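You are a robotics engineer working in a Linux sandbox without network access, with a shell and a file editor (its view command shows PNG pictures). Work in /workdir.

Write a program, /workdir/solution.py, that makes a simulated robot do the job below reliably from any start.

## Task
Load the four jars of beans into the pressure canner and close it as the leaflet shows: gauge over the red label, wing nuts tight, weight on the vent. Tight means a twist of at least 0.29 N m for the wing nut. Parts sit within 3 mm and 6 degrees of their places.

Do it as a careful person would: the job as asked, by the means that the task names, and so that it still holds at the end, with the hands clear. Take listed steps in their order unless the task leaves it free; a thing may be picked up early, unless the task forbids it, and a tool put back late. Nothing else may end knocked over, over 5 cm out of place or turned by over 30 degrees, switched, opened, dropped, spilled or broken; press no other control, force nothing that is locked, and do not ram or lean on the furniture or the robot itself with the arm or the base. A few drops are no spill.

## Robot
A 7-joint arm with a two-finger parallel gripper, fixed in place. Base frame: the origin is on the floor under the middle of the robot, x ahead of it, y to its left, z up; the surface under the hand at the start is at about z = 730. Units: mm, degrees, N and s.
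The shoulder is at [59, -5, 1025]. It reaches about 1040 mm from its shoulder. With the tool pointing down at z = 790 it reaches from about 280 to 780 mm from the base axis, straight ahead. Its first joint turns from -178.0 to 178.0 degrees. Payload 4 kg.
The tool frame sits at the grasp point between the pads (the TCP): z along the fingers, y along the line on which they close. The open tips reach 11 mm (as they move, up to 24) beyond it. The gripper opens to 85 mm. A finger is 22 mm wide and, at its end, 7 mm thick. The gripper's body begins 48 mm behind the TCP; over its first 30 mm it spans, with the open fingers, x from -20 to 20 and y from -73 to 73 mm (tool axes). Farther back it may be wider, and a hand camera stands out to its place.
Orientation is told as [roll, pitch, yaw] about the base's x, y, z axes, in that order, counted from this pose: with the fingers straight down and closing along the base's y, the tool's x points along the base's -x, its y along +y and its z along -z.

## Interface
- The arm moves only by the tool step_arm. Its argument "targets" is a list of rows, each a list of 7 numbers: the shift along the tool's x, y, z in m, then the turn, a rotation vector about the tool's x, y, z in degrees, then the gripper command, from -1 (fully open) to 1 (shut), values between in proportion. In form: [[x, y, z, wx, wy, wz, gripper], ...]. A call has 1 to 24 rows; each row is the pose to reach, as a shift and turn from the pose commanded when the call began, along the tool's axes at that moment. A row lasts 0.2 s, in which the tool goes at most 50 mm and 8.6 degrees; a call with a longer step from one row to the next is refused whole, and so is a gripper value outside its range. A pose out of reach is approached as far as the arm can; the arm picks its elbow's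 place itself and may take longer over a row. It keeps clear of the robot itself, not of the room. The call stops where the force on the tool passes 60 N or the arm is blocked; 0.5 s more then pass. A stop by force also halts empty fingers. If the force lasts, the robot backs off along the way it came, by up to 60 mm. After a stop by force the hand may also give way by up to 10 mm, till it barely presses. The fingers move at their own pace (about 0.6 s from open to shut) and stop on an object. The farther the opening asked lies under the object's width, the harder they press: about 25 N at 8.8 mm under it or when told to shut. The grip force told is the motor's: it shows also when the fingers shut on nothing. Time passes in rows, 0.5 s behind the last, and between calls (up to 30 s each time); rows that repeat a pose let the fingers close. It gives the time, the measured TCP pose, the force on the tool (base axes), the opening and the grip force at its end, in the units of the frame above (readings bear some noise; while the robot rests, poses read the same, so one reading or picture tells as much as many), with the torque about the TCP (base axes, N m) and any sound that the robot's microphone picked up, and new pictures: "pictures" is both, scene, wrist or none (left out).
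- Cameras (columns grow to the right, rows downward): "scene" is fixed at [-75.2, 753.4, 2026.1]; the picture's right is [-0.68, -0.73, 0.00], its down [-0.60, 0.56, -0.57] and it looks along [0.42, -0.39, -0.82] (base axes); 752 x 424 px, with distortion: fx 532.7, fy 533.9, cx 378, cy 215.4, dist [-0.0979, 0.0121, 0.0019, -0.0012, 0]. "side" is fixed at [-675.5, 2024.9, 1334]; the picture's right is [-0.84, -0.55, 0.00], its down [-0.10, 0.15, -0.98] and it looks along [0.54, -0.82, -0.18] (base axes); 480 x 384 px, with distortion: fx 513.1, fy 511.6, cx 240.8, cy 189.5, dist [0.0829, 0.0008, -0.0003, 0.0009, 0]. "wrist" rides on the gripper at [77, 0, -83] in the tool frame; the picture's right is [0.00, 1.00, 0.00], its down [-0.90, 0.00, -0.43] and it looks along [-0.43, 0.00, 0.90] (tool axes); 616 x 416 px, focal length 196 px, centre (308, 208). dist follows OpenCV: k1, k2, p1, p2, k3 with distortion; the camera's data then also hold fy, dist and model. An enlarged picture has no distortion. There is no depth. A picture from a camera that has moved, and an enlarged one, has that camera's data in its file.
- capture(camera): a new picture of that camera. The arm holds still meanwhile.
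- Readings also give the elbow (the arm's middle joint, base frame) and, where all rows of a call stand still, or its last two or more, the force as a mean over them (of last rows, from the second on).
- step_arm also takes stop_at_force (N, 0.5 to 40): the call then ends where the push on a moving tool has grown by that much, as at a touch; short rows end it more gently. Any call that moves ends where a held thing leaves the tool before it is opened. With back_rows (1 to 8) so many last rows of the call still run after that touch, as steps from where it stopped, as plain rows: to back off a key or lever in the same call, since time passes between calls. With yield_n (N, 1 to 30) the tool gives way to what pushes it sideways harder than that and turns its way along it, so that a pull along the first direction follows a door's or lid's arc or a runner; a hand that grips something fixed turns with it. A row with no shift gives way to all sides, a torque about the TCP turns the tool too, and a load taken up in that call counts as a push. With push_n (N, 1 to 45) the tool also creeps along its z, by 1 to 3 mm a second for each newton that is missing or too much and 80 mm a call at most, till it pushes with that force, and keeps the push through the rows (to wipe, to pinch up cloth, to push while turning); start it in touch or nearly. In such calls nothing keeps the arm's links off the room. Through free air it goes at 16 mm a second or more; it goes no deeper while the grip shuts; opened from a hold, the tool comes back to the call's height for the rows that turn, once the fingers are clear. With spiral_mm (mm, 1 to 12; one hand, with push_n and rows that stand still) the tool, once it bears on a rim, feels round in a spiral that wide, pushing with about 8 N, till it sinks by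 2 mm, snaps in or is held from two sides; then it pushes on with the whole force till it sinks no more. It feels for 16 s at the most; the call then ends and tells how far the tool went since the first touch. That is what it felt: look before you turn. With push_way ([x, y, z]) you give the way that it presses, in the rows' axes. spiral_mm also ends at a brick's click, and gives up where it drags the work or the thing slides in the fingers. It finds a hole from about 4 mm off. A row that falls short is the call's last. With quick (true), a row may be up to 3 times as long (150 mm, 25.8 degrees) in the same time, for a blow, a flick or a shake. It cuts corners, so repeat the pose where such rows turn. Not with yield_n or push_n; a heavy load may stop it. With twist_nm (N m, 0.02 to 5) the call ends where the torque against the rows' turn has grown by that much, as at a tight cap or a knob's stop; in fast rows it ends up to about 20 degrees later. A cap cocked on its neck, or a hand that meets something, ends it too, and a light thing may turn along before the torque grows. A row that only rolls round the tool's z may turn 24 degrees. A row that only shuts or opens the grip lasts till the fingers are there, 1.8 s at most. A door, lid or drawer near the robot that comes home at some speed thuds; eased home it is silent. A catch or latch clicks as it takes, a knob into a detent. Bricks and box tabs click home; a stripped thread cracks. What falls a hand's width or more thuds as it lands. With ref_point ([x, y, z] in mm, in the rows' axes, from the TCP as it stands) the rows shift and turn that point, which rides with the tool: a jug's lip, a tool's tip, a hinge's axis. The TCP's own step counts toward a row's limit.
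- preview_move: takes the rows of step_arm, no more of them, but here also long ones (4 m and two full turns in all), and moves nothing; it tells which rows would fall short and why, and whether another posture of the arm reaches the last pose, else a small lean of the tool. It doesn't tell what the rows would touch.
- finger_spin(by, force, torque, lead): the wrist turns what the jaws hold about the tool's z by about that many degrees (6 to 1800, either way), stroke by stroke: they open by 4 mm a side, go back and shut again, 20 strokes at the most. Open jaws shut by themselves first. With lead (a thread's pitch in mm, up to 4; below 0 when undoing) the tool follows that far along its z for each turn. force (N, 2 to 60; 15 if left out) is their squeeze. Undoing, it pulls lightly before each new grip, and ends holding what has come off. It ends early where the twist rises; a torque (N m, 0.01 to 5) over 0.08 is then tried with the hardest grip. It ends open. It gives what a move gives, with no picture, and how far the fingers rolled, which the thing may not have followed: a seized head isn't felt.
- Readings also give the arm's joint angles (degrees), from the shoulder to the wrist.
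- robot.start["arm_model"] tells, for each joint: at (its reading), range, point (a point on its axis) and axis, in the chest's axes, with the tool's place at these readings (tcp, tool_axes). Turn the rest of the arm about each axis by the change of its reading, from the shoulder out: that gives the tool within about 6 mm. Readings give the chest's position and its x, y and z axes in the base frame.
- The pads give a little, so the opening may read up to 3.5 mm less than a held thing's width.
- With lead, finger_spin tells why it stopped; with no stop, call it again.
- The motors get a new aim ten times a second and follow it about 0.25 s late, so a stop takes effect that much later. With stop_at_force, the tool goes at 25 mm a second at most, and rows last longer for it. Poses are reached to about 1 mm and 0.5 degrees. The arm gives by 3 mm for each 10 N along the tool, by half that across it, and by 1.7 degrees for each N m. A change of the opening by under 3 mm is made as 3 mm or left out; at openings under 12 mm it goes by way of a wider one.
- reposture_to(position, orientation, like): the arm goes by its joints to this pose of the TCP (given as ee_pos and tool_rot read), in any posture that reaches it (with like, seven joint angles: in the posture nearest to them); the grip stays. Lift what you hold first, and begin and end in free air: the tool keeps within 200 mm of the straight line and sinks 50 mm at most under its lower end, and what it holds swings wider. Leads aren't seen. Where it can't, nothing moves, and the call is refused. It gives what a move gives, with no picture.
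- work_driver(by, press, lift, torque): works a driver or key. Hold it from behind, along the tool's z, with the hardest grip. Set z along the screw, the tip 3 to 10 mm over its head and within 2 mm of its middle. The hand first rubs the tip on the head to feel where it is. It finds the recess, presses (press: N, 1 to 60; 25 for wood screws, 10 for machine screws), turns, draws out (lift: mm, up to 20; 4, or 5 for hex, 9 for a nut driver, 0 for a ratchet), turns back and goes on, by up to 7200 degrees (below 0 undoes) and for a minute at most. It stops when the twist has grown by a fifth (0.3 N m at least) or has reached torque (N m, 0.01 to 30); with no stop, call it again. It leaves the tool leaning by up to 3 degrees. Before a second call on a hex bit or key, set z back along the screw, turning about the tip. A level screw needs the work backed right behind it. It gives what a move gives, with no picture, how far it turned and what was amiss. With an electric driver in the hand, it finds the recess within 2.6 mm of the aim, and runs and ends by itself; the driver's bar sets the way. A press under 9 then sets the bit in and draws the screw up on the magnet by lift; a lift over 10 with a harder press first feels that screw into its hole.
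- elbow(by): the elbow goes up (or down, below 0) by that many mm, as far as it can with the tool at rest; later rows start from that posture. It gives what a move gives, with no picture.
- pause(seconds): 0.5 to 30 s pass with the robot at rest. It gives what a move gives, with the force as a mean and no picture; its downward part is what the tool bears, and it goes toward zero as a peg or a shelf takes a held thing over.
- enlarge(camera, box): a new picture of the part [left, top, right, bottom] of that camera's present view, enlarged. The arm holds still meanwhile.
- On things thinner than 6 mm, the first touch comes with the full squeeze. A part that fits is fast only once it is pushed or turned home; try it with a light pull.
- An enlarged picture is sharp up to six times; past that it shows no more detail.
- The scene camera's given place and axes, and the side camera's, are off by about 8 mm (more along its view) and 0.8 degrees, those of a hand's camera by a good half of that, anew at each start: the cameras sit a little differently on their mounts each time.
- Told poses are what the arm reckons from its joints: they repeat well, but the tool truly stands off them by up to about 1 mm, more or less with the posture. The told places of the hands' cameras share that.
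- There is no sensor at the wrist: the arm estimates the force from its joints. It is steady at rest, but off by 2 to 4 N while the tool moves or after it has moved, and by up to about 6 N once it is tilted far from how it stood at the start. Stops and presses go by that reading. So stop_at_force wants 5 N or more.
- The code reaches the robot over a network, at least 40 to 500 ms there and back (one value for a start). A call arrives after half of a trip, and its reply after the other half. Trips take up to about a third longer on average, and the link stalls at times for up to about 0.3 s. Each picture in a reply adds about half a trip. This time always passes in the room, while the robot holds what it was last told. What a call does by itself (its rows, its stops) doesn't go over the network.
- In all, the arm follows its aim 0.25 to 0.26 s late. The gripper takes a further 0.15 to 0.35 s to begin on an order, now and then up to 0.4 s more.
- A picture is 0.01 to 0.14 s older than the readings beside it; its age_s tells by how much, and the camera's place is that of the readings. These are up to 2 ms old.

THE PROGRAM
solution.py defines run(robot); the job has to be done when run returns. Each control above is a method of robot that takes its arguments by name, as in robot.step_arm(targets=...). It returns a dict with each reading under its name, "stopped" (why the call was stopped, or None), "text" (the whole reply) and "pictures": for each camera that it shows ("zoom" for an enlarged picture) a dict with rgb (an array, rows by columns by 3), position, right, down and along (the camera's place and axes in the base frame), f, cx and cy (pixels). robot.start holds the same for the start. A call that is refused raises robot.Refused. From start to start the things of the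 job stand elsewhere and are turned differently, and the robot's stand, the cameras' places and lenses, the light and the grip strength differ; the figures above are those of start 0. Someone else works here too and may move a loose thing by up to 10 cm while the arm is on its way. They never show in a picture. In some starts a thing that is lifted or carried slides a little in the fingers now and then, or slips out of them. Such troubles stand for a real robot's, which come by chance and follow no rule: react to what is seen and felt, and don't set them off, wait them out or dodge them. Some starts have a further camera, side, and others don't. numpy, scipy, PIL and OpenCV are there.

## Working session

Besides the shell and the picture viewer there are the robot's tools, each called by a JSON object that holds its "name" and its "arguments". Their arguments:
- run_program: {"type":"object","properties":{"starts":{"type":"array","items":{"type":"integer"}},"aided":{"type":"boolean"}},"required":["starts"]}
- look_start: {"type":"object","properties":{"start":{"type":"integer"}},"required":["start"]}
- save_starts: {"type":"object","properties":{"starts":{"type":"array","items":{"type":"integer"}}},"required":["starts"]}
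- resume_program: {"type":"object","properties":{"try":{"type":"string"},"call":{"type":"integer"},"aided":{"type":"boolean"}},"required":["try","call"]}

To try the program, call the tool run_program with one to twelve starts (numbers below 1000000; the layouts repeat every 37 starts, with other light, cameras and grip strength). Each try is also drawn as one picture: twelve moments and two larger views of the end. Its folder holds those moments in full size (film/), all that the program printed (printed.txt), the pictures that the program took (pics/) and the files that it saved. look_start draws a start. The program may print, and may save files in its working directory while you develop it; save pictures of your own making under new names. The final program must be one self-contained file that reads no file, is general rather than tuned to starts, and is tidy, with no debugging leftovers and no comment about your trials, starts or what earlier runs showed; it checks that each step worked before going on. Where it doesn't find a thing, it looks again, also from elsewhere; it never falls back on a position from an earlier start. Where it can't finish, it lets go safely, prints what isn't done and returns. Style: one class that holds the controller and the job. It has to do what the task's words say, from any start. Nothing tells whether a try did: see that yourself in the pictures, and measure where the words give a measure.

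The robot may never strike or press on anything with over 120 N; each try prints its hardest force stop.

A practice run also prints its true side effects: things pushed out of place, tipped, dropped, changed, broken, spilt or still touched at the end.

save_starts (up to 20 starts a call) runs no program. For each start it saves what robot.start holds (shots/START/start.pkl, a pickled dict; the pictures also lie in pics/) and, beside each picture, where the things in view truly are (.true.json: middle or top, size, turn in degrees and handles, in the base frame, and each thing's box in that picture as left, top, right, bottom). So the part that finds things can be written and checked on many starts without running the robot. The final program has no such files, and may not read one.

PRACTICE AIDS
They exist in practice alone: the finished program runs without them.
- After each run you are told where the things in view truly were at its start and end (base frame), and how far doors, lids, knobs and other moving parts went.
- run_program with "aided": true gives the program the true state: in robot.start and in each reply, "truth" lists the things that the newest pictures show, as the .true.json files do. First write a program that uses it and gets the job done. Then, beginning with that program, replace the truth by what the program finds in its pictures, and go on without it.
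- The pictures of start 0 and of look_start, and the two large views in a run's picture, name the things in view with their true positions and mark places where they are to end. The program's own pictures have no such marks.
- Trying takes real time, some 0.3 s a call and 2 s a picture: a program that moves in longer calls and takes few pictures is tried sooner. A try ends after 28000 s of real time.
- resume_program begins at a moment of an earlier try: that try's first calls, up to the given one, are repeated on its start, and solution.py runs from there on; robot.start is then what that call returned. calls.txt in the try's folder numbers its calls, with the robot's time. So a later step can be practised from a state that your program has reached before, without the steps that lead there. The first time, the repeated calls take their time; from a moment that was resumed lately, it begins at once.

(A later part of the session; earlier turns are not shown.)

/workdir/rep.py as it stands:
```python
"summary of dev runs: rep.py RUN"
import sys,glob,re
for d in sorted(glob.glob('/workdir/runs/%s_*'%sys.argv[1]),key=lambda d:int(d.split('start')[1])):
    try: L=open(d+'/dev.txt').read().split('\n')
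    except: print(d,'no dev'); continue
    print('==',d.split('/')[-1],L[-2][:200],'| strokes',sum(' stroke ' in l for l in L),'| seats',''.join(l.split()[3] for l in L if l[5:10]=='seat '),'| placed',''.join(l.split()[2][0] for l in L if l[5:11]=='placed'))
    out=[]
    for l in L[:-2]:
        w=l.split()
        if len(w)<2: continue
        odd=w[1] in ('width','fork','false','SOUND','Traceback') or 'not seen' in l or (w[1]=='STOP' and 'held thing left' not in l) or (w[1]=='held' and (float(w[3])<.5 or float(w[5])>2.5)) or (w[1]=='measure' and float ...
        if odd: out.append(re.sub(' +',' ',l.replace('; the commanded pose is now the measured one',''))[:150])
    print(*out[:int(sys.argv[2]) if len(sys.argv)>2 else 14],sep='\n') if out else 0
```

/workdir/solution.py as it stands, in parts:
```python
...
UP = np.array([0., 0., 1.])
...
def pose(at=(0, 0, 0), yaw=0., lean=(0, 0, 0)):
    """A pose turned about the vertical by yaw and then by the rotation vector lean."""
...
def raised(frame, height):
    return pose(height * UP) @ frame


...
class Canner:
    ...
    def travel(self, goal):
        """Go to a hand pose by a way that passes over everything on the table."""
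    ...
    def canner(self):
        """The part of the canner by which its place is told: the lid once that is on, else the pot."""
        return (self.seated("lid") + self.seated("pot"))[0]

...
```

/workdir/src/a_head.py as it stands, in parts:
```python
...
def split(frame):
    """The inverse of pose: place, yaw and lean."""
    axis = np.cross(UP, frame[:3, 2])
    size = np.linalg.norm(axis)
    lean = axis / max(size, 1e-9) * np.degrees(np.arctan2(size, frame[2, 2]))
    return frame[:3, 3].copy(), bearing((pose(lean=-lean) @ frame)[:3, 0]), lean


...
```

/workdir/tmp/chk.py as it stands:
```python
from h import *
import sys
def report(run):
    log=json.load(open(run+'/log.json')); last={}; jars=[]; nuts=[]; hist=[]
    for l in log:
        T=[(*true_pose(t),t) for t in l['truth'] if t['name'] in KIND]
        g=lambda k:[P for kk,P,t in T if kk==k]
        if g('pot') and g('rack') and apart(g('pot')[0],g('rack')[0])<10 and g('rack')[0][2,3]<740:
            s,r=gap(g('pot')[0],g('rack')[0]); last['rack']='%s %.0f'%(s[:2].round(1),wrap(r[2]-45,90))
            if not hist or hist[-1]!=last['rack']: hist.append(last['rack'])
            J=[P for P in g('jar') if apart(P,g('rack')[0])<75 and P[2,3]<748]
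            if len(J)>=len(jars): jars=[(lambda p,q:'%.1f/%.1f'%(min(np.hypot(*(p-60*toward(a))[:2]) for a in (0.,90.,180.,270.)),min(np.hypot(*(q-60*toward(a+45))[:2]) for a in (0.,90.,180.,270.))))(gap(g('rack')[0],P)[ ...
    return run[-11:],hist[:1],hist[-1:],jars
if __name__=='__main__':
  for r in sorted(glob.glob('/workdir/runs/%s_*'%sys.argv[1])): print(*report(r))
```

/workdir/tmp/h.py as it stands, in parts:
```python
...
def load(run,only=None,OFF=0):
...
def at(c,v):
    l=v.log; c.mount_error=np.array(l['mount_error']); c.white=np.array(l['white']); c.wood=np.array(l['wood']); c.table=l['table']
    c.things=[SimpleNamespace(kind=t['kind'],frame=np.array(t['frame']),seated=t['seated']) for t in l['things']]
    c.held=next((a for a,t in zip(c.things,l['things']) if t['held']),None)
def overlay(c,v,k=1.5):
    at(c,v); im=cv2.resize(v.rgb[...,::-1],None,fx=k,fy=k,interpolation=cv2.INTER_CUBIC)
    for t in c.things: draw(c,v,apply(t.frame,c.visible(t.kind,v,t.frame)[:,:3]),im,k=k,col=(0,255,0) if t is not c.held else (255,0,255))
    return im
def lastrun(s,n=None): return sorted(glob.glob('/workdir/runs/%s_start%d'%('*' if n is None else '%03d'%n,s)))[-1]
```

{"name": "run_program", "arguments": {"starts": [12,13,14,15,16,17,18,19,44,47], "aided": true}}

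```text
start 12: the program ran to its end; ended at 1474 s after 771 calls; force stops 0; side effects: none; picture: runs/034_start12/film.png
truly, at the start (base frame, mm): canner pot middle [640.0, 75.0, 813.0], turned -94.0 degrees; jar rack middle [633.0, 350.0, 792.0], turned -90.0 degrees; bean jar middle [455.0, 508.0, 782.0], turned -93.0 degrees; bean jar middle [480.0, 426.0, 782.0], turned -101.0 degrees; bean jar middle [453.0, 306.0, 782.0], turned -68.0 degrees; bean jar middle [441.0, 199.0, 782.0], turned -54.0 degrees; canner lid middle [705.0, -239.0, 768.0], turned 97.0 degrees; vent weight middle [519.0, -124.0, 750.0], turned -154.0 degrees; wing nut middle [420.0, 38.0, 742.0], turned 37.0 degrees; wing nut middle [444.0, 116.0, 742.0], turned -2.0 degrees; wing nut middle [494.0, -259.0, 742.0], turned 153.0 degrees
truly, at the end (base frame, mm): canner pot middle [641.0, 76.0, 813.0], turned -94.0 degrees; jar rack middle [624.0, 78.0, 798.0], turned -93.0 degrees; bean jar middle [583.0, 122.0, 796.0], turned 170.0 degrees; bean jar middle [663.0, 32.0, 796.0], turned 175.0 degrees; bean jar middle [578.0, 38.0, 796.0], turned -60.0 degrees; bean jar middle [668.0, 117.0, 796.0], turned -31.0 degrees; canner lid middle [640.0, 75.0, 906.0], turned -93.0 degrees; vent weight middle [684.0, 71.0, 923.0], turned -119.0 degrees; wing nut middle [564.0, 196.0, 895.0], turned -27.0 degrees; wing nut middle [549.0, -34.0, 895.0], turned 173.0 degrees; wing nut middle [755.0, 68.0, 895.0], turned 178.0 degrees
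DONE 1474.1

start 13: the program ran to its end; ended at 1815 s after 709 calls; force stops 0; side effects: none; picture: runs/034_start13/film.png
truly, at the start (base frame, mm): canner pot middle [515.0, 444.0, 813.0], turned -46.0 degrees; jar rack middle [302.0, 679.0, 792.0], turned -46.0 degrees; bean jar middle [119.0, 704.0, 782.0], turned -45.0 degrees; bean jar middle [146.0, 546.0, 782.0], turned -60.0 degrees; bean jar middle [220.0, 493.0, 782.0], turned 152.0 degrees; bean jar middle [338.0, 358.0, 782.0], turned 78.0 degrees; canner lid middle [736.0, 244.0, 768.0], turned 129.0 degrees; vent weight middle [514.0, 146.0, 750.0], turned 152.0 degrees; wing nut middle [402.0, 298.0, 742.0], turned -41.0 degrees; wing nut middle [489.0, 223.0, 742.0], turned 98.0 degrees; wing nut middle [575.0, 119.0, 742.0], turned 31.0 degrees
truly, at the end (base frame, mm): canner pot middle [515.0, 443.0, 813.0], turned -46.0 degrees; jar rack middle [503.0, 431.0, 798.0], turned -46.0 degrees; bean jar middle [503.0, 490.0, 796.0], turned -50.0 degrees; bean jar middle [502.0, 370.0, 796.0], turned -47.0 degrees; bean jar middle [562.0, 431.0, 796.0], turned 64.0 degrees; bean jar middle [442.0, 431.0, 796.0], turned 31.0 degrees; canner lid middle [515.0, 443.0, 906.0], turned -46.0 degrees; vent weight middle [547.0, 473.0, 923.0], turned -177.0 degrees; wing nut middle [535.0, 302.0, 895.0], turned -140.0 degrees; wing nut middle [597.0, 523.0, 895.0], turned 30.0 degrees; wing nut middle [374.0, 467.0, 895.0], turned 43.0 degrees; leaflet middle [475.0, 862.0, 863.0], turned -49.0 degrees
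DONE 1815.1

start 14: the program ran to its end; ended at 1612 s after 721 calls; force stops 0; side effects: none; picture: runs/034_start14/film.png
truly, at the start (base frame, mm): canner pot middle [582.0, 67.0, 813.0], turned -93.0 degrees; jar rack middle [660.0, 357.0, 792.0], turned 3.0 degrees; bean jar middle [389.0, 488.0, 782.0], turned -165.0 degrees; bean jar middle [441.0, 386.0, 782.0], turned -96.0 degrees; bean jar middle [423.0, 300.0, 782.0], turned -62.0 degrees; bean jar middle [352.0, 156.0, 782.0], turned 12.0 degrees; canner lid middle [630.0, -242.0, 768.0], turned -98.0 degrees; vent weight middle [426.0, -345.0, 750.0], turned 60.0 degrees; wing nut middle [418.0, 122.0, 742.0], turned 93.0 degrees; wing nut middle [369.0, -177.0, 742.0], turned 57.0 degrees; wing nut middle [367.0, -317.0, 742.0], turned 96.0 degrees
truly, at the end (base frame, mm): canner pot middle [582.0, 67.0, 813.0], turned -93.0 degrees; jar rack middle [565.0, 68.0, 798.0], turned -3.0 degrees; bean jar middle [609.0, 108.0, 796.0], turned -176.0 degrees; bean jar middle [605.0, 24.0, 796.0], turned 176.0 degrees; bean jar middle [520.0, 28.0, 796.0], turned -65.0 degrees; bean jar middle [524.0, 113.0, 796.0], turned -62.0 degrees; canner lid middle [581.0, 67.0, 906.0], turned -93.0 degrees; vent weight middle [626.0, 65.0, 923.0], turned 102.0 degrees; wing nut middle [492.0, -44.0, 895.0], turned -52.0 degrees; wing nut middle [503.0, 186.0, 895.0], turned 6.0 degrees; wing nut middle [697.0, 62.0, 895.0], turned 173.0 degrees; leaflet middle [911.0, 319.0, 863.0], turned -89.0 degrees
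DONE 1612.2

start 15: the program ran to its end; ended at 1464 s after 721 calls; force stops 0; side effects: none; picture: runs/034_start15/film.png
truly, at the start (base frame, mm): canner pot middle [436.0, 486.0, 813.0], turned -44.0 degrees; jar rack middle [248.0, 726.0, 792.0], turned -46.0 degrees; bean jar middle [-18.0, 647.0, 782.0], turned 70.0 degrees; bean jar middle [76.0, 587.0, 782.0], turned -50.0 degrees; bean jar middle [123.0, 500.0, 782.0], turned -21.0 degrees; bean jar middle [234.0, 387.0, 782.0], turned 27.0 degrees; canner lid middle [700.0, 319.0, 768.0], turned -53.0 degrees; vent weight middle [671.0, 79.0, 750.0], turned -178.0 degrees; wing nut middle [373.0, 304.0, 742.0], turned -149.0 degrees; wing nut middle [478.0, 224.0, 742.0], turned 57.0 degrees; wing nut middle [505.0, 152.0, 742.0], turned 118.0 degrees
truly, at the end (base frame, mm): canner pot middle [436.0, 486.0, 813.0], turned -44.0 degrees; jar rack middle [423.0, 473.0, 798.0], turned -44.0 degrees; bean jar middle [363.0, 473.0, 796.0], turned -19.0 degrees; bean jar middle [423.0, 413.0, 796.0], turned -47.0 degrees; bean jar middle [423.0, 533.0, 796.0], turned -5.0 degrees; bean jar middle [483.0, 474.0, 796.0], turned -35.0 degrees; canner lid middle [435.0, 485.0, 906.0], turned -44.0 degrees; vent weight middle [466.0, 517.0, 923.0], turned -144.0 degrees; wing nut middle [459.0, 345.0, 895.0], turned -62.0 degrees; wing nut middle [516.0, 568.0, 895.0], turned -154.0 degrees; wing nut middle [294.0, 506.0, 895.0], turned -150.0 degrees; leaflet middle [435.0, 862.0, 863.0], turned -41.0 degrees
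DONE 1464.1

start 16: the program ran to its end; ended at 1793 s after 862 calls; force stops 0; side effects: none; picture: runs/034_start16/film.png
truly, at the start (base frame, mm): canner pot middle [436.0, 465.0, 813.0], turned -38.0 degrees; jar rack middle [234.0, 695.0, 792.0], turned -56.0 degrees; bean jar middle [-5.0, 666.0, 782.0], turned 28.0 degrees; bean jar middle [64.0, 598.0, 782.0], turned -55.0 degrees; bean jar middle [141.0, 506.0, 782.0], turned -15.0 degrees; bean jar middle [241.0, 368.0, 782.0], turned -53.0 degrees; canner lid middle [698.0, 230.0, 768.0], turned -111.0 degrees; vent weight middle [585.0, -18.0, 750.0], turned -6.0 degrees; wing nut middle [544.0, 95.0, 742.0], turned 126.0 degrees; wing nut middle [466.0, 126.0, 742.0], turned 88.0 degrees; wing nut middle [317.0, 290.0, 742.0], turned 93.0 degrees
truly, at the end (base frame, mm): canner pot middle [436.0, 465.0, 813.0], turned -38.0 degrees; jar rack middle [427.0, 451.0, 798.0], turned -38.0 degrees; bean jar middle [486.0, 458.0, 796.0], turned -53.0 degrees; bean jar middle [434.0, 391.0, 796.0], turned -47.0 degrees; bean jar middle [419.0, 510.0, 796.0], turned -2.0 degrees; bean jar middle [367.0, 443.0, 796.0], turned -116.0 degrees; canner lid middle [436.0, 465.0, 906.0], turned -38.0 degrees; vent weight middle [549.0, 465.0, 746.0], turned -7.0 degrees; wing nut middle [507.0, 555.0, 895.0], turned -151.0 degrees; wing nut middle [294.0, 469.0, 895.0], turned 29.0 degrees; wing nut middle [475.0, 327.0, 895.0], turned -159.0 degrees
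FAILED  861 Not done: weight on the vent. Cause: not found: weight 1792.8

start 17: the program ran to its end; ended at 1543 s after 697 calls; force stops 0; side effects: none; picture: runs/034_start17/film.png
truly, at the start (base frame, mm): canner pot middle [470.0, 433.0, 813.0], turned -50.0 degrees; jar rack middle [284.0, 658.0, 792.0], turned -53.0 degrees; bean jar middle [82.0, 726.0, 782.0], turned -115.0 degrees; bean jar middle [90.0, 550.0, 782.0], turned -24.0 degrees; bean jar middle [158.0, 466.0, 782.0], turned -143.0 degrees; bean jar middle [234.0, 384.0, 782.0], turned -71.0 degrees; canner lid middle [712.0, 236.0, 768.0], turned 45.0 degrees; vent weight middle [608.0, -17.0, 750.0], turned -18.0 degrees; wing nut middle [360.0, 232.0, 742.0], turned 109.0 degrees; wing nut middle [481.0, 134.0, 742.0], turned -99.0 degrees; wing nut middle [620.0, 73.0, 742.0], turned -143.0 degrees
truly, at the end (base frame, mm): canner pot middle [470.0, 432.0, 813.0], turned -50.0 degrees; jar rack middle [457.0, 421.0, 798.0], turned -51.0 degrees; bean jar middle [462.0, 480.0, 796.0], turned -113.0 degrees; bean jar middle [396.0, 427.0, 796.0], turned -110.0 degrees; bean jar middle [452.0, 362.0, 796.0], turned -131.0 degrees; bean jar middle [516.0, 415.0, 796.0], turned -145.0 degrees; canner lid middle [469.0, 433.0, 906.0], turned -50.0 degrees; vent weight middle [504.0, 461.0, 923.0], turned 25.0 degrees; wing nut middle [478.0, 290.0, 895.0], turned 22.0 degrees; wing nut middle [331.0, 468.0, 895.0], turned -143.0 degrees; wing nut middle [559.0, 506.0, 895.0], turned -160.0 degrees; leaflet middle [506.0, 853.0, 863.0], turned -44.0 degrees
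DONE 1542.7

start 18: the program ran to its end; ended at 1517 s after 749 calls; force stops 0; side effects: none; picture: runs/034_start18/film.png
truly, at the start (base frame, mm): canner pot middle [482.0, 487.0, 813.0], turned -45.0 degrees; jar rack middle [278.0, 728.0, 792.0], turned -172.0 degrees; bean jar middle [67.0, 628.0, 782.0], turned -71.0 degrees; bean jar middle [147.0, 537.0, 782.0], turned -46.0 degrees; bean jar middle [229.0, 486.0, 782.0], turned 58.0 degrees; bean jar middle [336.0, 323.0, 782.0], turned -18.0 degrees; canner lid middle [773.0, 191.0, 768.0], turned 129.0 degrees; vent weight middle [590.0, 338.0, 750.0], turned -163.0 degrees; wing nut middle [510.0, 213.0, 742.0], turned 137.0 degrees; wing nut middle [535.0, 263.0, 742.0], turned -59.0 degrees; wing nut middle [451.0, 266.0, 742.0], turned -67.0 degrees
truly, at the end (base frame, mm): canner pot middle [482.0, 488.0, 813.0], turned -45.0 degrees; jar rack middle [470.0, 476.0, 798.0], turned 135.0 degrees; bean jar middle [529.0, 476.0, 796.0], turned -153.0 degrees; bean jar middle [409.0, 475.0, 796.0], turned -115.0 degrees; bean jar middle [470.0, 415.0, 796.0], turned 70.0 degrees; bean jar middle [470.0, 535.0, 796.0], turned 25.0 degrees; canner lid middle [483.0, 487.0, 906.0], turned -45.0 degrees; vent weight middle [514.0, 520.0, 923.0], turned 32.0 degrees; wing nut middle [341.0, 510.0, 895.0], turned -139.0 degrees; wing nut middle [504.0, 347.0, 895.0], turned 24.0 degrees; wing nut middle [564.0, 569.0, 895.0], turned -156.0 degrees; leaflet middle [536.0, 842.0, 863.0], turned -47.0 degrees
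DONE 1516.8

start 19: the program ran to its end; ended at 1655 s after 792 calls; force stops 0; side effects: none; picture: runs/034_start19/film.png
truly, at the start (base frame, mm): canner pot middle [574.0, 478.0, 813.0], turned -42.0 degrees; jar rack middle [372.0, 693.0, 792.0], turned -24.0 degrees; bean jar middle [153.0, 642.0, 782.0], turned 31.0 degrees; bean jar middle [219.0, 551.0, 782.0], turned -39.0 degrees; bean jar middle [296.0, 507.0, 782.0], turned -23.0 degrees; bean jar middle [317.0, 392.0, 782.0], turned -175.0 degrees; canner lid middle [814.0, 254.0, 768.0], turned -157.0 degrees; vent weight middle [615.0, 145.0, 750.0], turned 76.0 degrees; wing nut middle [471.0, 286.0, 742.0], turned -5.0 degrees; wing nut middle [679.0, 69.0, 742.0], turned -1.0 degrees; wing nut middle [742.0, -1.0, 742.0], turned 66.0 degrees
truly, at the end (base frame, mm): canner pot middle [574.0, 479.0, 813.0], turned -42.0 degrees; jar rack middle [562.0, 466.0, 798.0], turned -43.0 degrees; bean jar middle [560.0, 525.0, 796.0], turned 40.0 degrees; bean jar middle [502.0, 464.0, 796.0], turned -94.0 degrees; bean jar middle [622.0, 469.0, 796.0], turned -95.0 degrees; bean jar middle [565.0, 406.0, 796.0], turned -149.0 degrees; canner lid middle [573.0, 479.0, 906.0], turned -42.0 degrees; vent weight middle [604.0, 512.0, 923.0], turned 102.0 degrees; wing nut middle [602.0, 339.0, 895.0], turned 10.0 degrees; wing nut middle [432.0, 494.0, 895.0], turned 22.0 degrees; wing nut middle [652.0, 563.0, 895.0], turned 18.0 degrees
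DONE 1655.0

start 44: the program ran to its end; ended at 1390 s after 661 calls; force stops 0; side effects: cn nut0 on the floor; picture: runs/034_start44/film.png
truly, at the start (base frame, mm): canner pot middle [478.0, 542.0, 813.0], turned 130.0 degrees; jar rack middle [270.0, 794.0, 792.0], turned -156.0 degrees; bean jar middle [61.0, 696.0, 782.0], turned -173.0 degrees; bean jar middle [131.0, 621.0, 782.0], turned -46.0 degrees; bean jar middle [201.0, 527.0, 782.0], turned 105.0 degrees; bean jar middle [278.0, 456.0, 782.0], turned -56.0 degrees; canner lid middle [726.0, 335.0, 768.0], turned -42.0 degrees; vent weight middle [590.0, 166.0, 750.0], turned 150.0 degrees; wing nut middle [454.0, 302.0, 742.0], turned -63.0 degrees; wing nut middle [392.0, 353.0, 742.0], turned 75.0 degrees; wing nut middle [528.0, 249.0, 742.0], turned -86.0 degrees
truly, at the end (base frame, mm): canner pot middle [479.0, 544.0, 813.0], turned 128.0 degrees; jar rack middle [494.0, 556.0, 798.0], turned -142.0 degrees; bean jar middle [487.0, 496.0, 796.0], turned -102.0 degrees; bean jar middle [435.0, 563.0, 796.0], turned -134.0 degrees; bean jar middle [553.0, 549.0, 796.0], turned 20.0 degrees; bean jar middle [500.0, 615.0, 796.0], turned -44.0 degrees; canner lid middle [480.0, 545.0, 906.0], turned 128.0 degrees; vent weight middle [590.0, 166.0, 750.0], turned 150.0 degrees; wing nut middle [-92.0, -762.0, 12.0], turned 35.0 degrees; wing nut middle [327.0, 492.0, 742.0], turned 99.0 degrees; wing nut middle [539.0, 246.0, 742.0], turned -62.0 degrees
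FAILED  660 Not done: wing nuts tight; weight on the vent. Cause: not found: nut 1389.8

start 47: the program ran to its end; ended at 1494 s after 727 calls; force stops 0; side effects: none; picture: runs/034_start47/film.png
truly, at the start (base frame, mm): canner pot middle [576.0, 459.0, 813.0], turned -47.0 degrees; jar rack middle [401.0, 673.0, 792.0], turned -42.0 degrees; bean jar middle [149.0, 630.0, 782.0], turned -171.0 degrees; bean jar middle [211.0, 550.0, 782.0], turned -47.0 degrees; bean jar middle [286.0, 472.0, 782.0], turned 13.0 degrees; bean jar middle [407.0, 358.0, 782.0], turned 144.0 degrees; canner lid middle [805.0, 246.0, 768.0], turned -57.0 degrees; vent weight middle [734.0, 39.0, 750.0], turned -119.0 degrees; wing nut middle [515.0, 214.0, 742.0], turned 13.0 degrees; wing nut middle [477.0, 310.0, 742.0], turned 141.0 degrees; wing nut middle [607.0, 162.0, 742.0], turned -119.0 degrees
truly, at the end (base frame, mm): canner pot middle [576.0, 459.0, 813.0], turned -47.0 degrees; jar rack middle [563.0, 448.0, 798.0], turned -47.0 degrees; bean jar middle [565.0, 507.0, 796.0], turned -163.0 degrees; bean jar middle [561.0, 389.0, 796.0], turned -39.0 degrees; bean jar middle [623.0, 445.0, 796.0], turned -54.0 degrees; bean jar middle [503.0, 450.0, 796.0], turned 106.0 degrees; canner lid middle [575.0, 459.0, 906.0], turned -47.0 degrees; vent weight middle [607.0, 489.0, 923.0], turned -80.0 degrees; wing nut middle [436.0, 487.0, 895.0], turned 41.0 degrees; wing nut middle [592.0, 317.0, 895.0], turned 24.0 degrees; wing nut middle [661.0, 537.0, 895.0], turned 178.0 degrees; leaflet middle [604.0, 806.0, 863.0], turned -47.0 degrees
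DONE 1494.1
```

```bash
cd /workdir && python3 rep.py 034 22 && cd tmp && python3 chk.py 034
```

```text
== 034_start12 DONE | strokes 39 | seats 00000000123456010 | placed rjjjjlnnnw
== 034_start13 DONE | strokes 39 | seats 00000000010 | placed rjjjjlnnnw
== 034_start14 DONE | strokes 39 | seats 00000000010 | placed rjjjjlnnnw
== 034_start15 DONE | strokes 39 | seats 0000000000 | placed rjjjjlnnnw
 197 held jar 0.78 slide 4.24 [ 0.9 -0.7 -5.3] [ 1.9 0.9 -0. ] true[-0.7 -0.8 0.4] tilt 2/2
 265 SOUND 397.4 heard: thud
 265 MISHAP the nut slipped out of the fingers [ 476.5 220.2 1016. ] stopped in row 8: the held thing left the tool
== 034_start16 FAILED  861 Not done: weight on the vent. Cause: not found: weight | strokes 39 | seats 000000000 | placed rjjjjlnnn
 174 held jar 0.81 slide 3.16 [ 0.8 0.4 -3.4] [-1.7 -0.7 0. ] true[-0.4 1.3 0.5] tilt 1/2
 250 held lid 0.75 slide 2.63 [-0. 0.7 -2.9] [-0.3 0.1 0.1] true[0.9 2.8 0.4] tilt 0/0
 273 measure nut -0.01 [2.7 1.9 0. ] [ 0. 0. -11.] true[ 35.8 -57.8 0.4] tilt 0/0
 273 MISSED nut [ 0.5 0.6 -0.4]
 713 SOUND 1480.6 heard: thud
 713 MISHAP the weight slipped out of the fingers [ 498.6 281.2 1020.4] stopped in row 11: the held thing left the tool
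 761 MISHAP not found: weight [ 587.2 -369.8 1092. ] None
 811 MISHAP not found: weight [ 589.5 -369.9 1091. ] None
 861 MISHAP not found: weight [ 589.1 -370.3 1091.1] None
== 034_start17 DONE | strokes 39 | seats 0000000000 | placed rjjjjlnnnw
== 034_start18 DONE | strokes 39 | seats 0000000000 | placed rrjjjjlnnnw
 247 DRAW [-59.7 -5.9 0. ] 755.8666276689299
 248 DRAWN 697.1087615976227 [2.6, -2.9, -0.5] None
== 034_start19 DONE | strokes 39 | seats 000000010123400 | placed rjjjjlnnnw
 142 held jar 0.77 slide 4.61 [-0.6 -0.7 -6.1] [1.8 1.6 0. ] true[0.6 1.6 0.8] tilt 0/0
 180 held jar 0.8 slide 6.89 [ 0.1 0.1 -8.6] [-0.6 -2.6 0. ] true[-0.5 1.1 0.5] tilt 4/4
 237 DRAW [-84.7 -30.5 0. ] 793.7335164052331
 238 DRAWN 703.0980644561104 [0.8, 0.7, -0.6] None
 453 held nut 0.62 slide 3.2 [-0. -0.1 0.4] [ 0. 0.3 10.4] true[0.3 1. 0.7] tilt 0/0
 476 held nut 0.44 slide 2.39 [-0.4 0.1 0.2] [-0.6 6. 8.3] true[0.4 1.8 1.4] tilt 6/0
 479 held nut 0.49 slide 2.37 [-0.3 0.1 0.3] [-0.5 5.8 8.2] true[-0.3 1.5 1.5] tilt 6/0
 486 held nut 0.48 slide 0.08 [-0.1 0. -0.2] [-0.1 0.3 -0. ] true[0.5 2. 0.9] tilt 1/0
 617 MISHAP the nut slipped out of the fingers [471.7 285.7 791.4] stopped in row 9: the held thing left the tool
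== 034_start44 FAILED  660 Not done: wing nuts tight; weight on the vent. Cause: not found: nut | strokes 0 | seats 0000001234567891011120 | placed rjjjjl
 264 held lid 0.23 slide 1.31 [ 0.8 0.6 -0.8] [-0.4 0.2 0.5] true[-3.7 1.7 -6. ] tilt 18/1
 268 held lid 0.3 slide 2.68 [ 0.2 0.5 -1.5] [-0.2 -1. 0.3] true[-3.2 0.9 -5.2] tilt 13/0
 274 held lid 0.79 slide 9.13 [-0.7 0.7 -5.3] [ 2.5 -3.4 -1. ] true[-0.4 -1.5 0.7] tilt 6/6
 277 held lid 0.26 slide 2.04 [2.1 0. 0.5] [-0.6 0.2 0.1] true[-2.1 2.5 -3.6] tilt 13/1
 282 held lid 0.44 slide 6.35 [-1.3 1. -7.9] [-1.7 1.4 -0.1] true[-1.4 1.2 -3.8] tilt 6/0
 285 held lid 0.43 slide 9.12 [ -2.1 0.6 -11.4] [-0.6 -0.7 1.3] true[-0.5 1.2 -4.6] tilt 8/0
 288 held lid 0.45 slide 8.28 [ -1.3 0.6 -10.3] [-0.5 -0.7 0. ] true[-2.1 1.4 -4.5] tilt 8/1
 291 held lid 0.41 slide 8.59 [ 0. 1.4 -8.5] [-2.3 -0.6 2.2] true[-1.3 2.2 -4.9] tilt 10/0
 295 held lid 0.45 slide 7.67 [-0.9 0.9 -9.7] [-1.2 0.8 1.3] true[-0.8 1.7 -5. ] tilt 6/1
 298 held lid 0.45 slide 10.24 [ -1.2 0.6 -12.6] [-0.3 -1.1 0.2] true[-1.7 1.8 -5.7] tilt 8/0
 303 held lid 0.45 slide 8.35 [ -0.9 1.5 -10.5] [-1.3 1.2 1.8] true[-1.4 1.7 -6.3] tilt 6/0
 315 held lid 0.31 slide 14.07 [ -6.4 1. -18. ] [-0.3 -3.6 0.4] true[ -2.3 4.4 -10.1] tilt 12/0
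 319 held lid 0.34 slide 4.84 [-1.5 0.1 -5.3] [ 0.5 -0.4 1.2] true[-4. 2.3 -9.6] tilt 10/0
 324 held lid 0.55 slide 5.19 [-0.6 0.1 -2.8] [ 1.5 -2.2 0.4] true[-2.7 -1.1 -7.4] tilt 5/3
 327 held lid 0.45 slide 11.43 [ -0.2 1.2 -15.7] [ 1.3 1. -0.8] true[-3.5 2.1 -9.3] tilt 6/1
 331 held lid 0.44 slide 11.7 [ 1. 1.4 -15.5] [-1.2 1.2 0.6] true[ -3.2 3.8 -10.8] tilt 6/1
 334 held lid 0.4 slide 12.36 [ -1.8 1.4 -16.7] [-0.9 0.5 2. ] true[ -3.3 3.2 -11. ] tilt 5/0
 339 held lid 0.45 slide 11.74 [ 0.2 1.4 -16.1] [-0.6 1.5 1.2] true[ -2.6 3.1 -10.7] tilt 6/0
 342 held lid 0.42 slide 13.46 [ -0.1 1.4 -18.1] [-0.9 0.6 1.2] true[ -2.9 3.6 -11.3] tilt 6/0
 346 held lid 0.45 slide 12.54 [ -0.8 1.4 -17. ] [-1.3 0.7 1.1] true[ -3.3 4. -12.1] tilt 6/0
 349 held lid 0.31 slide 9.88 [ -0.5 1.6 -13.3] [0.2 0.5 0.3] true[ -3.9 4.2 -11.4] tilt 7/0
 353 held lid 0.44 slide 8.94 [ 0.1 0.8 -11.6] [-0.7 2.7 -1.6] true[ -3.3 3.4 -11.7] tilt 5/0
== 034_start47 DONE | strokes 39 | seats 000000001010 | placed rjjjjlnnnw
 220 DRAW [-53.1 -28. 0. ] 766.8560047631006
 221 DRAWN 707.4093611596008 [2.2, 1.8, -1.0] None
034_start12 ['[-0.1  0.8] 1'] ['[-0.1  0.8] 1'] ['1.0/1.7', '1.8/0.4', '1.4/0.8', '1.3/1.4']
034_start13 ['[-0.7 -1. ] 1'] ['[ 0.  -0.3] 0'] ['1.4/1.4', '1.0/1.2', '1.4/1.1', '1.5/1.5']
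034_start14 ['[-0.1  1.1] 0'] ['[-0.   0.1] 0'] ['0.6/0.6', '0.6/0.7', '0.4/0.5', '0.9/1.0']
034_start15 ['[-0.7  1. ] 0'] ['[-1.4  0.3] 0'] ['1.0/1.2', '1.0/2.4', '1.0/0.8', '0.0/1.4']
034_start16 ['[-0.2 -0.7] 0'] ['[ 0.4 -1.5] 0'] ['0.6/1.3', '0.5/1.6', '0.9/1.4', '0.8/1.6']
034_start17 ['[-0.7 -0.8] -1'] ['[-0.  -0.1] -1'] ['1.4/0.9', '1.4/1.4', '1.4/0.7', '0.7/1.1']
034_start18 ['[2.2 0.7] 0'] ['[ 0. -0.] 0'] ['1.0/1.0', '1.4/1.4', '1.0/1.0', '1.0/1.0']
034_start19 ['[0.1 0.9] 0'] ['[-0.7  0.2] -1'] ['1.0/1.4', '0.1/1.0', '0.9/0.7', '0.9/0.9']
034_start44 ['[-2.1 -1. ] 0'] ['[-2.2 -0.2] 0'] ['0.5/2.2', '0.6/2.5', '0.6/2.1', '1.4/1.0']
034_start47 ['[-0.   0.8] 0'] ['[-0.   0.8] 0'] ['1.0/0.8', '1.0/1.6', '0.9/0.6', '0.1/0.8']
```

```bash
cd /workdir && grep -A400 "plan lid" runs/034_start44/dev.txt | sed 's/  */ /g; s/; the commanded pose is now the measured one//' | cut -c1-140 | awk 'NR<=22 || NR>=48' | head -80
```

```text
 231 plan lid 19.4 -90 [-20. 0. 0.] [713.6 323.7 729.4]
 250 measure lid 0.77 [-0.1 0.4 0. ] [ 0. 0. -0.] true[ 1.3 -0.3 0.6] tilt 0/0
 252 measure lid 0.76 [0.3 0.3 0. ] [ 0. 0. -0.] true[ 1.9 -0.5 0.6] tilt 0/0
 254 held lid 0.76 slide 0.83 [-0.1 -0.9 -0. ] [ 0.3 -0.2 -0.2] true[2.3 0.5 0.7] tilt 0/1
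 259 canner [-2.5 -0.4 0. ] -0.4
 264 held lid 0.23 slide 1.31 [ 0.8 0.6 -0.8] [-0.4 0.2 0.5] true[-3.7 1.7 -6. ] tilt 18/1
 268 held lid 0.3 slide 2.68 [ 0.2 0.5 -1.5] [-0.2 -1. 0.3] true[-3.2 0.9 -5.2] tilt 13/0
 274 held lid 0.79 slide 9.13 [-0.7 0.7 -5.3] [ 2.5 -3.4 -1. ] true[-0.4 -1.5 0.7] tilt 6/6
 274 seat lid 0 [ 8.7 -13.7 15.1] [-4.2 -3.6 1. ] [-0.8, 0.7, -5.8]
 277 held lid 0.26 slide 2.04 [2.1 0. 0.5] [-0.6 0.2 0.1] true[-2.1 2.5 -3.6] tilt 13/1
 282 held lid 0.44 slide 6.35 [-1.3 1. -7.9] [-1.7 1.4 -0.1] true[-1.4 1.2 -3.8] tilt 6/0
 282 seat lid 1 [ 0.8 -3.6 13.8] [0.1 0.1 2.3] [2.3, 1.0, -4.0]
 285 held lid 0.43 slide 9.12 [ -2.1 0.6 -11.4] [-0.6 -0.7 1.3] true[-0.5 1.2 -4.6] tilt 8/0
 288 held lid 0.45 slide 8.28 [ -1.3 0.6 -10.3] [-0.5 -0.7 0. ] true[-2.1 1.4 -4.5] tilt 8/1
 288 seat lid 2 [-2.7 -3.7 33.3] [-0.9 0.2 -0.1] [1.2, 2.6, -6.7]
 291 held lid 0.41 slide 8.59 [ 0. 1.4 -8.5] [-2.3 -0.6 2.2] true[-1.3 2.2 -4.9] tilt 10/0
 295 held lid 0.45 slide 7.67 [-0.9 0.9 -9.7] [-1.2 0.8 1.3] true[-0.8 1.7 -5. ] tilt 6/1
 295 seat lid 3 [ 1. -1.9 14.9] [0.5 0.1 0.6] [1.9, -0.7, -5.1]
 298 held lid 0.45 slide 10.24 [ -1.2 0.6 -12.6] [-0.3 -1.1 0.2] true[-1.7 1.8 -5.7] tilt 8/0
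 303 held lid 0.45 slide 8.35 [ -0.9 1.5 -10.5] [-1.3 1.2 1.8] true[-1.4 1.7 -6.3] tilt 6/0
 303 seat lid 4 [ 0.7 -1.4 15.9] [ 0. -0. 0.2] [-1.2, -3.4, -4.9]
 310 canner [-1.9 -0.2 0. ] -0.9
 388 held lid 0.42 slide 13.12 [ -2.6 0.8 -18.9] [-0. 1.9 1.7] true[ -5. 4.1 -15.9] tilt 2/0
 388 seat lid 12 [ 0.4 -1.1 22.5] [ 0. -0.2 0.5] [0.7, -0.8, -5.9]
 389 MISHAP the lid would not go onto its seat [491.4 553.8 969.6] None
 390 held lid 0.43 slide 12.75 [ -1.7 1.1 -18.4] [ 0.2 2.3 -1.5] true[ -4.7 5. -16.9] tilt 3/0
 393 STOP 755.7 stopped in row 12: the held thing left the tool
 394 SOUND 758.3 heard: thud
 403 plan lid 17.8 -90 [-16. 0. 0.] [360.4 323.5 729.4]
 417 measure lid 0.82 [-0.6 0.5 0. ] [ 0. 0. -0.] true[-0.8 -0.5 0.6] tilt 0/0
 419 measure lid 0.84 [-0.6 0.5 0. ] [0. 0. 0.] true[-0.8 -0.5 0.6] tilt 0/0
 421 held lid 0.84 slide 0.44 [-0.2 0.1 0.1] [-0.3 -0.2 0.1] true[-0.9 -0.7 0.8] tilt 0/0
 425 canner [-2.3 -0.5 0. ] -3.1
 430 held lid 0.76 slide 0.14 [-0.1 0.1 0. ] [-0. -0. 0.] true[-0.7 -1.6 0.5] tilt 2/2
 434 held lid 0.79 slide 0.13 [-0.1 0.1 0. ] [-0. -0. 0.] true[-1.1 -1.1 0.5] tilt 1/1
 438 held lid 0.7 slide 0.4 [-0.1 0.1 -0.3] [-0. 0.2 -0.1] true[-1.1 -0.7 0.9] tilt 0/0
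 438 seat lid 0 [1.2 0.5 0.7] [-0. -0.1 -0.1] [-1.8, -1.4, -5.1]
 441 measure lid 0.75 [ 1.1 -0.2 0. ] [ 0. 0. -0.2] true[-0.6 -2.4 0.6] tilt 0/0
 441 placed lid [ 1.1 -0.2 0. ] [ 0. 0. -0.2]
 441 plan nut 0.7 0 [0. 0. 0.] [391. 355.5 729.4]
 448 LOST nut
 452 plan nut 1.5 180 [0. 0. 0.] [453.8 303.7 729.4]
 457 LOST nut
 506 MISHAP not found: nut [ 589. -369.5 1091.2] None
 556 MISHAP not found: nut [ 588.8 -369.3 1091.8] None
 607 MISHAP not found: nut [ 588.6 -369.9 1092.1] None
 660 MISHAP not found: nut [ 588.9 -369.4 1091.7] None
 660 Not done: wing nuts tight; weight on the vent. Cause: not found: nut
FAILED 660 Not done: wing nuts tight; weight on the vent. Cause: not found: nut
```

View /workdir/runs/034_start44/film.png

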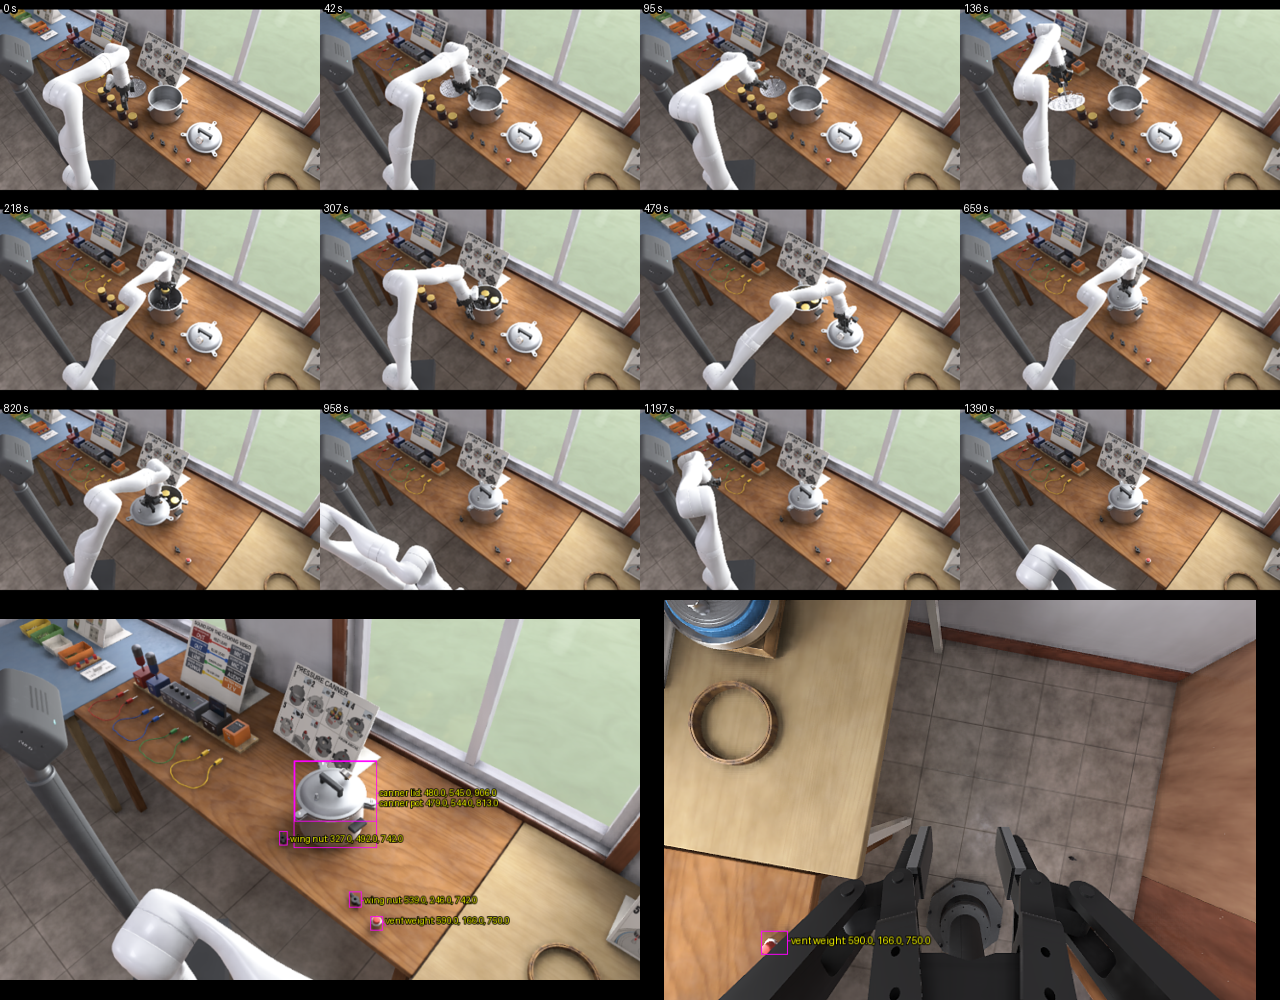

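```bash
cd /workdir/tmp && cat ../mont.py && cat > t11.py <<'EOF'
from h import *
c,V,T=load(lastrun(44,34),lambda l:l['call'] in (254,258,259,264,268,274,277,282,390))
ims=[]
for v in V:
    at(c,v); t=[t for t in v.log['truth'] if t['name']=='canner lid']
    print(v.log['call'],v.tag[:30],v.log['opening'],v.hand[:3,3],round(split(v.hand)[1]),split(v.hand)[2],[(a['centre'],a['yaw'],a['tilt'],a['foot_top_z']) for a in t])
    if v.log['call'] in (254,264,274,277): ims.append(overlay(c,v,1))
cv2.imwrite('o.png',np.vstack([np.hstack(ims[:2]),np.hstack(ims[2:])]))
EOF
python3 t11.py; sed -n 254,266p ../runs/034_start44/calls.txt | tr '\n' ';'
```

```text
import sys, cv2, numpy as np
def mont(files, out, cols=2, h=None):
    ims=[cv2.imread(f) if isinstance(f,str) else f for f in files]
    if h: ims=[cv2.resize(i,(int(i.shape[1]*h/i.shape[0]),h),interpolation=cv2.INTER_AREA if h<i.shape[0] else cv2.INTER_CUBIC) for i in ims]
    H=max(i.shape[0] for i in ims); W=max(i.shape[1] for i in ims)
    rows=(len(ims)+cols-1)//cols
    M=np.zeros((rows*H,cols*W,3),np.uint8)
    for k,i in enumerate(ims):
        M[k//cols*H:k//cols*H+i.shape[0],k%cols*W:k%cols*W+i.shape[1]]=i
    cv2.imwrite(out,M)
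if __name__=='__main__':
    mont(sys.argv[4:],sys.argv[1],int(sys.argv[2]),int(sys.argv[3]))
254 close_up watch_held seat_held  19.6 [713.09 324.86 831.74] -43 [-13.38 -14.75   0.  ] [([727.0, 336.0, 807.0], -43.0, 0, [768.0, 846.0])]
258 find_canner seat_held place br 20.0 [ 482.59  205.41 1119.35] 8 [ 0.23  0.07 -0.  ] [([476.0, 221.0, 1088.0], 8.0, 1, [1047.0, 1129.0])]
259 close_up confirm find_canner s 20.0 [ 482.62  205.44 1119.42] 8 [ 0.24  0.05 -0.  ] [([476.0, 221.0, 1088.0], 8.0, 1, [1047.0, 1129.0])]
264 close_up watch_held seat_held  20.0 [490.88 553.13 976.88] 131 [15.8  11.95 -0.  ] [([475.0, 546.0, 945.0], 131.0, 18, [865.0, 1026.0])]
268 close_up watch_held seat_held  20.0 [488.72 556.15 963.89] 131 [15.32 12.64 -0.  ] [([473.0, 548.0, 933.0], 131.0, 13, [865.0, 1000.0])]
274 close_up watch_held seat_held  20.9 [483.15 557.27 951.03] 131 [14.9  13.82 -0.  ] [([467.0, 547.0, 922.0], 131.0, 6, [865.0, 979.0])]
277 close_up watch_held seat_held  20.0 [489.39 554.51 968.43] 132 [14.11  8.98 -0.  ] [([474.0, 548.0, 934.0], 132.0, 13, [864.0, 1004.0])]
282 close_up watch_held seat_held  20.5 [488.93 555.34 949.79] 133 [13.69  8.71 -0.  ] [([475.0, 547.0, 915.0], 134.0, 6, [860.0, 971.0])]
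390 close_up watch_held put_back b 20.9 [491.61 553.84 969.76] 130 [13.41  5.85 -0.  ] [([474.0, 550.0, 919.0], 132.0, 3, [874.0, 965.0])]
254 479.6 s enlarge;255 483.9 s step_arm;256 488.2 s step_arm;257 491.5 s step_arm;258 492.0 s capture;259 493.0 s enlarge;260 498.9 s step_arm;261 500.8 s step_arm;262 504.7 s step_arm;263 506.9 s step_arm;264 507.4 s enlarge;265 509.7 s step_arm;266 511.2 s step_arm;
```

View /workdir/tmp/o.png

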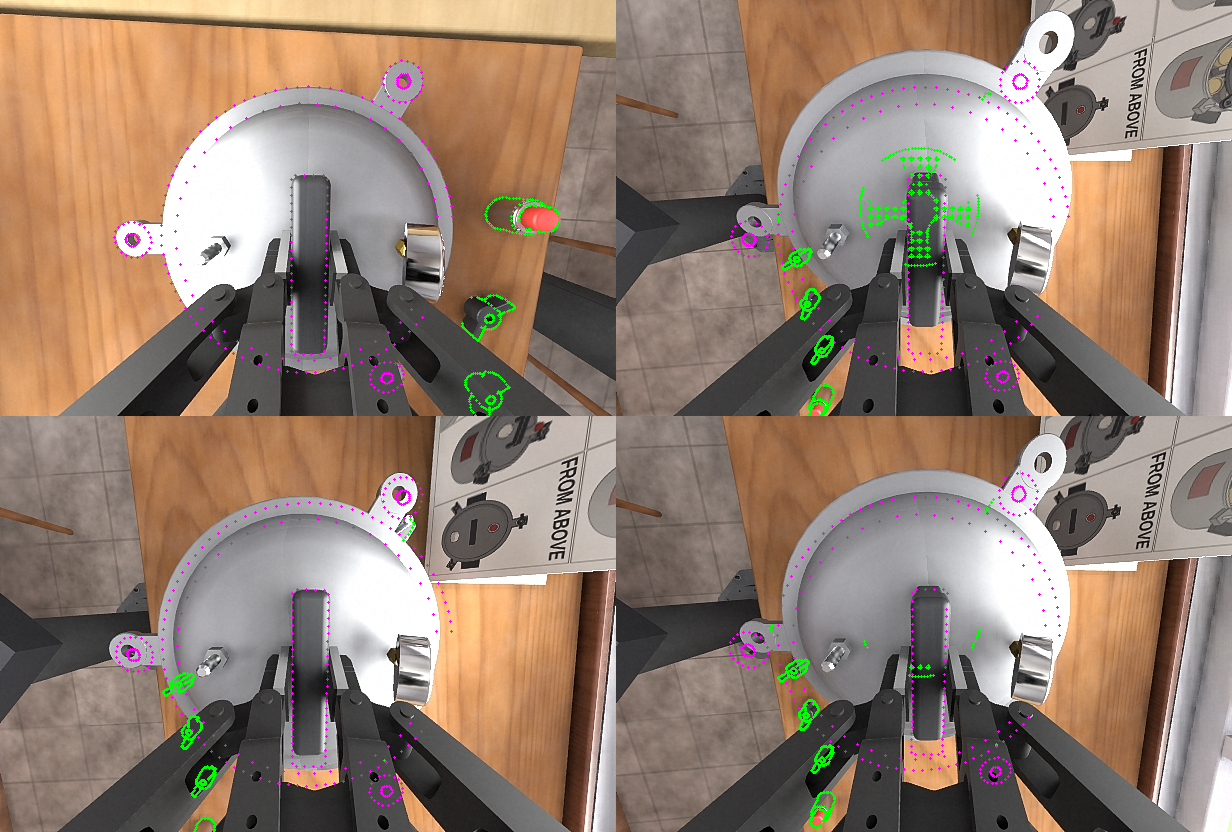

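```bash
cd /workdir && cp solution.py /tmp/sol_034.py && cat > tmp/e8.py <<'EOF'
def experiment(c):
    lid = c.held; lid.width = 19.6
    def rep(tag):
        c.robot.capture(camera='wrist'); t = [t for t in c.robot.truth if t['name'] == 'canner lid'][0]
        print(tag, c.reading['clock'], c.hand[:3,3], round(split(c.hand)[1]), c.reading['ft_force'], c.reading['ft_torque'], c.reading['finger_force'], c.reading['width'], t['centre'], t['tilt'], c.reading['joint angles'])
    follow = c.follow
    def pieces(path, **g):
        for i in range(0, len(path), 6):
            ok = follow(path[i:i+6], **g); rep('')
        return ok
    c.follow = pieces
    rep('start')
    c.travel(raised(c.canner().frame @ pose(138 * UP) @ c.grasp, 46))
    c.travel(raised(c.hand, 60))
EOF
python3 mkres.py 034_start44 258 tmp/e8.py
```

```text
1417 solution.py
```

{"name": "resume_program", "arguments": {"try": "034_start44", "call": 257, "aided": true}}

```text
start 44: the program ran to its end; ended at 520 s after 21 calls; force stops 0; side effects: cn lid is still touched; picture: runs/035_start44/film.png
truly, at the start (base frame, mm): canner pot middle [478.0, 542.0, 813.0], turned 130.0 degrees; jar rack middle [270.0, 794.0, 792.0], turned -156.0 degrees; bean jar middle [61.0, 696.0, 782.0], turned -173.0 degrees; bean jar middle [131.0, 621.0, 782.0], turned -46.0 degrees; bean jar middle [201.0, 527.0, 782.0], turned 105.0 degrees; bean jar middle [278.0, 456.0, 782.0], turned -56.0 degrees; canner lid middle [726.0, 335.0, 768.0], turned -42.0 degrees; vent weight middle [590.0, 166.0, 750.0], turned 150.0 degrees; wing nut middle [454.0, 302.0, 742.0], turned -63.0 degrees; wing nut middle [392.0, 353.0, 742.0], turned 75.0 degrees; wing nut middle [528.0,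 249.0, 742.0], turned -86.0 degrees
truly, at the end (base frame, mm): canner pot middle [478.0, 542.0, 813.0], turned 130.0 degrees; jar rack middle [492.0, 555.0, 798.0], turned -140.0 degrees; bean jar middle [488.0, 495.0, 796.0], turned -100.0 degrees; bean jar middle [434.0, 560.0, 796.0], turned -131.0 degrees; bean jar middle [552.0, 550.0, 796.0], turned 23.0 degrees; bean jar middle [496.0, 614.0, 796.0], turned -42.0 degrees; canner lid middle [473.0, 544.0, 1004.0], turned 132.0 degrees; vent weight middle [590.0, 166.0, 750.0], turned 150.0 degrees; wing nut middle [454.0, 302.0, 742.0], turned -63.0 degrees; wing nut middle [392.0, 353.0, 742.0], turned 75.0 degrees; wing nut middle [528.0, 249.0, 742.0], turned -86.0 degrees
FAILED   21  518.9 [ 488.   549.8 1035.7] 131 [2.8, -2.1, -8.1] [0.13, 0.45, 0.18] 20.0 20.0 [473.0, 544.0, 1004.0] 19 [40.8, 58.1, -16.5, 18.6, -5.4, 96.9, 81.6] 518.9
```

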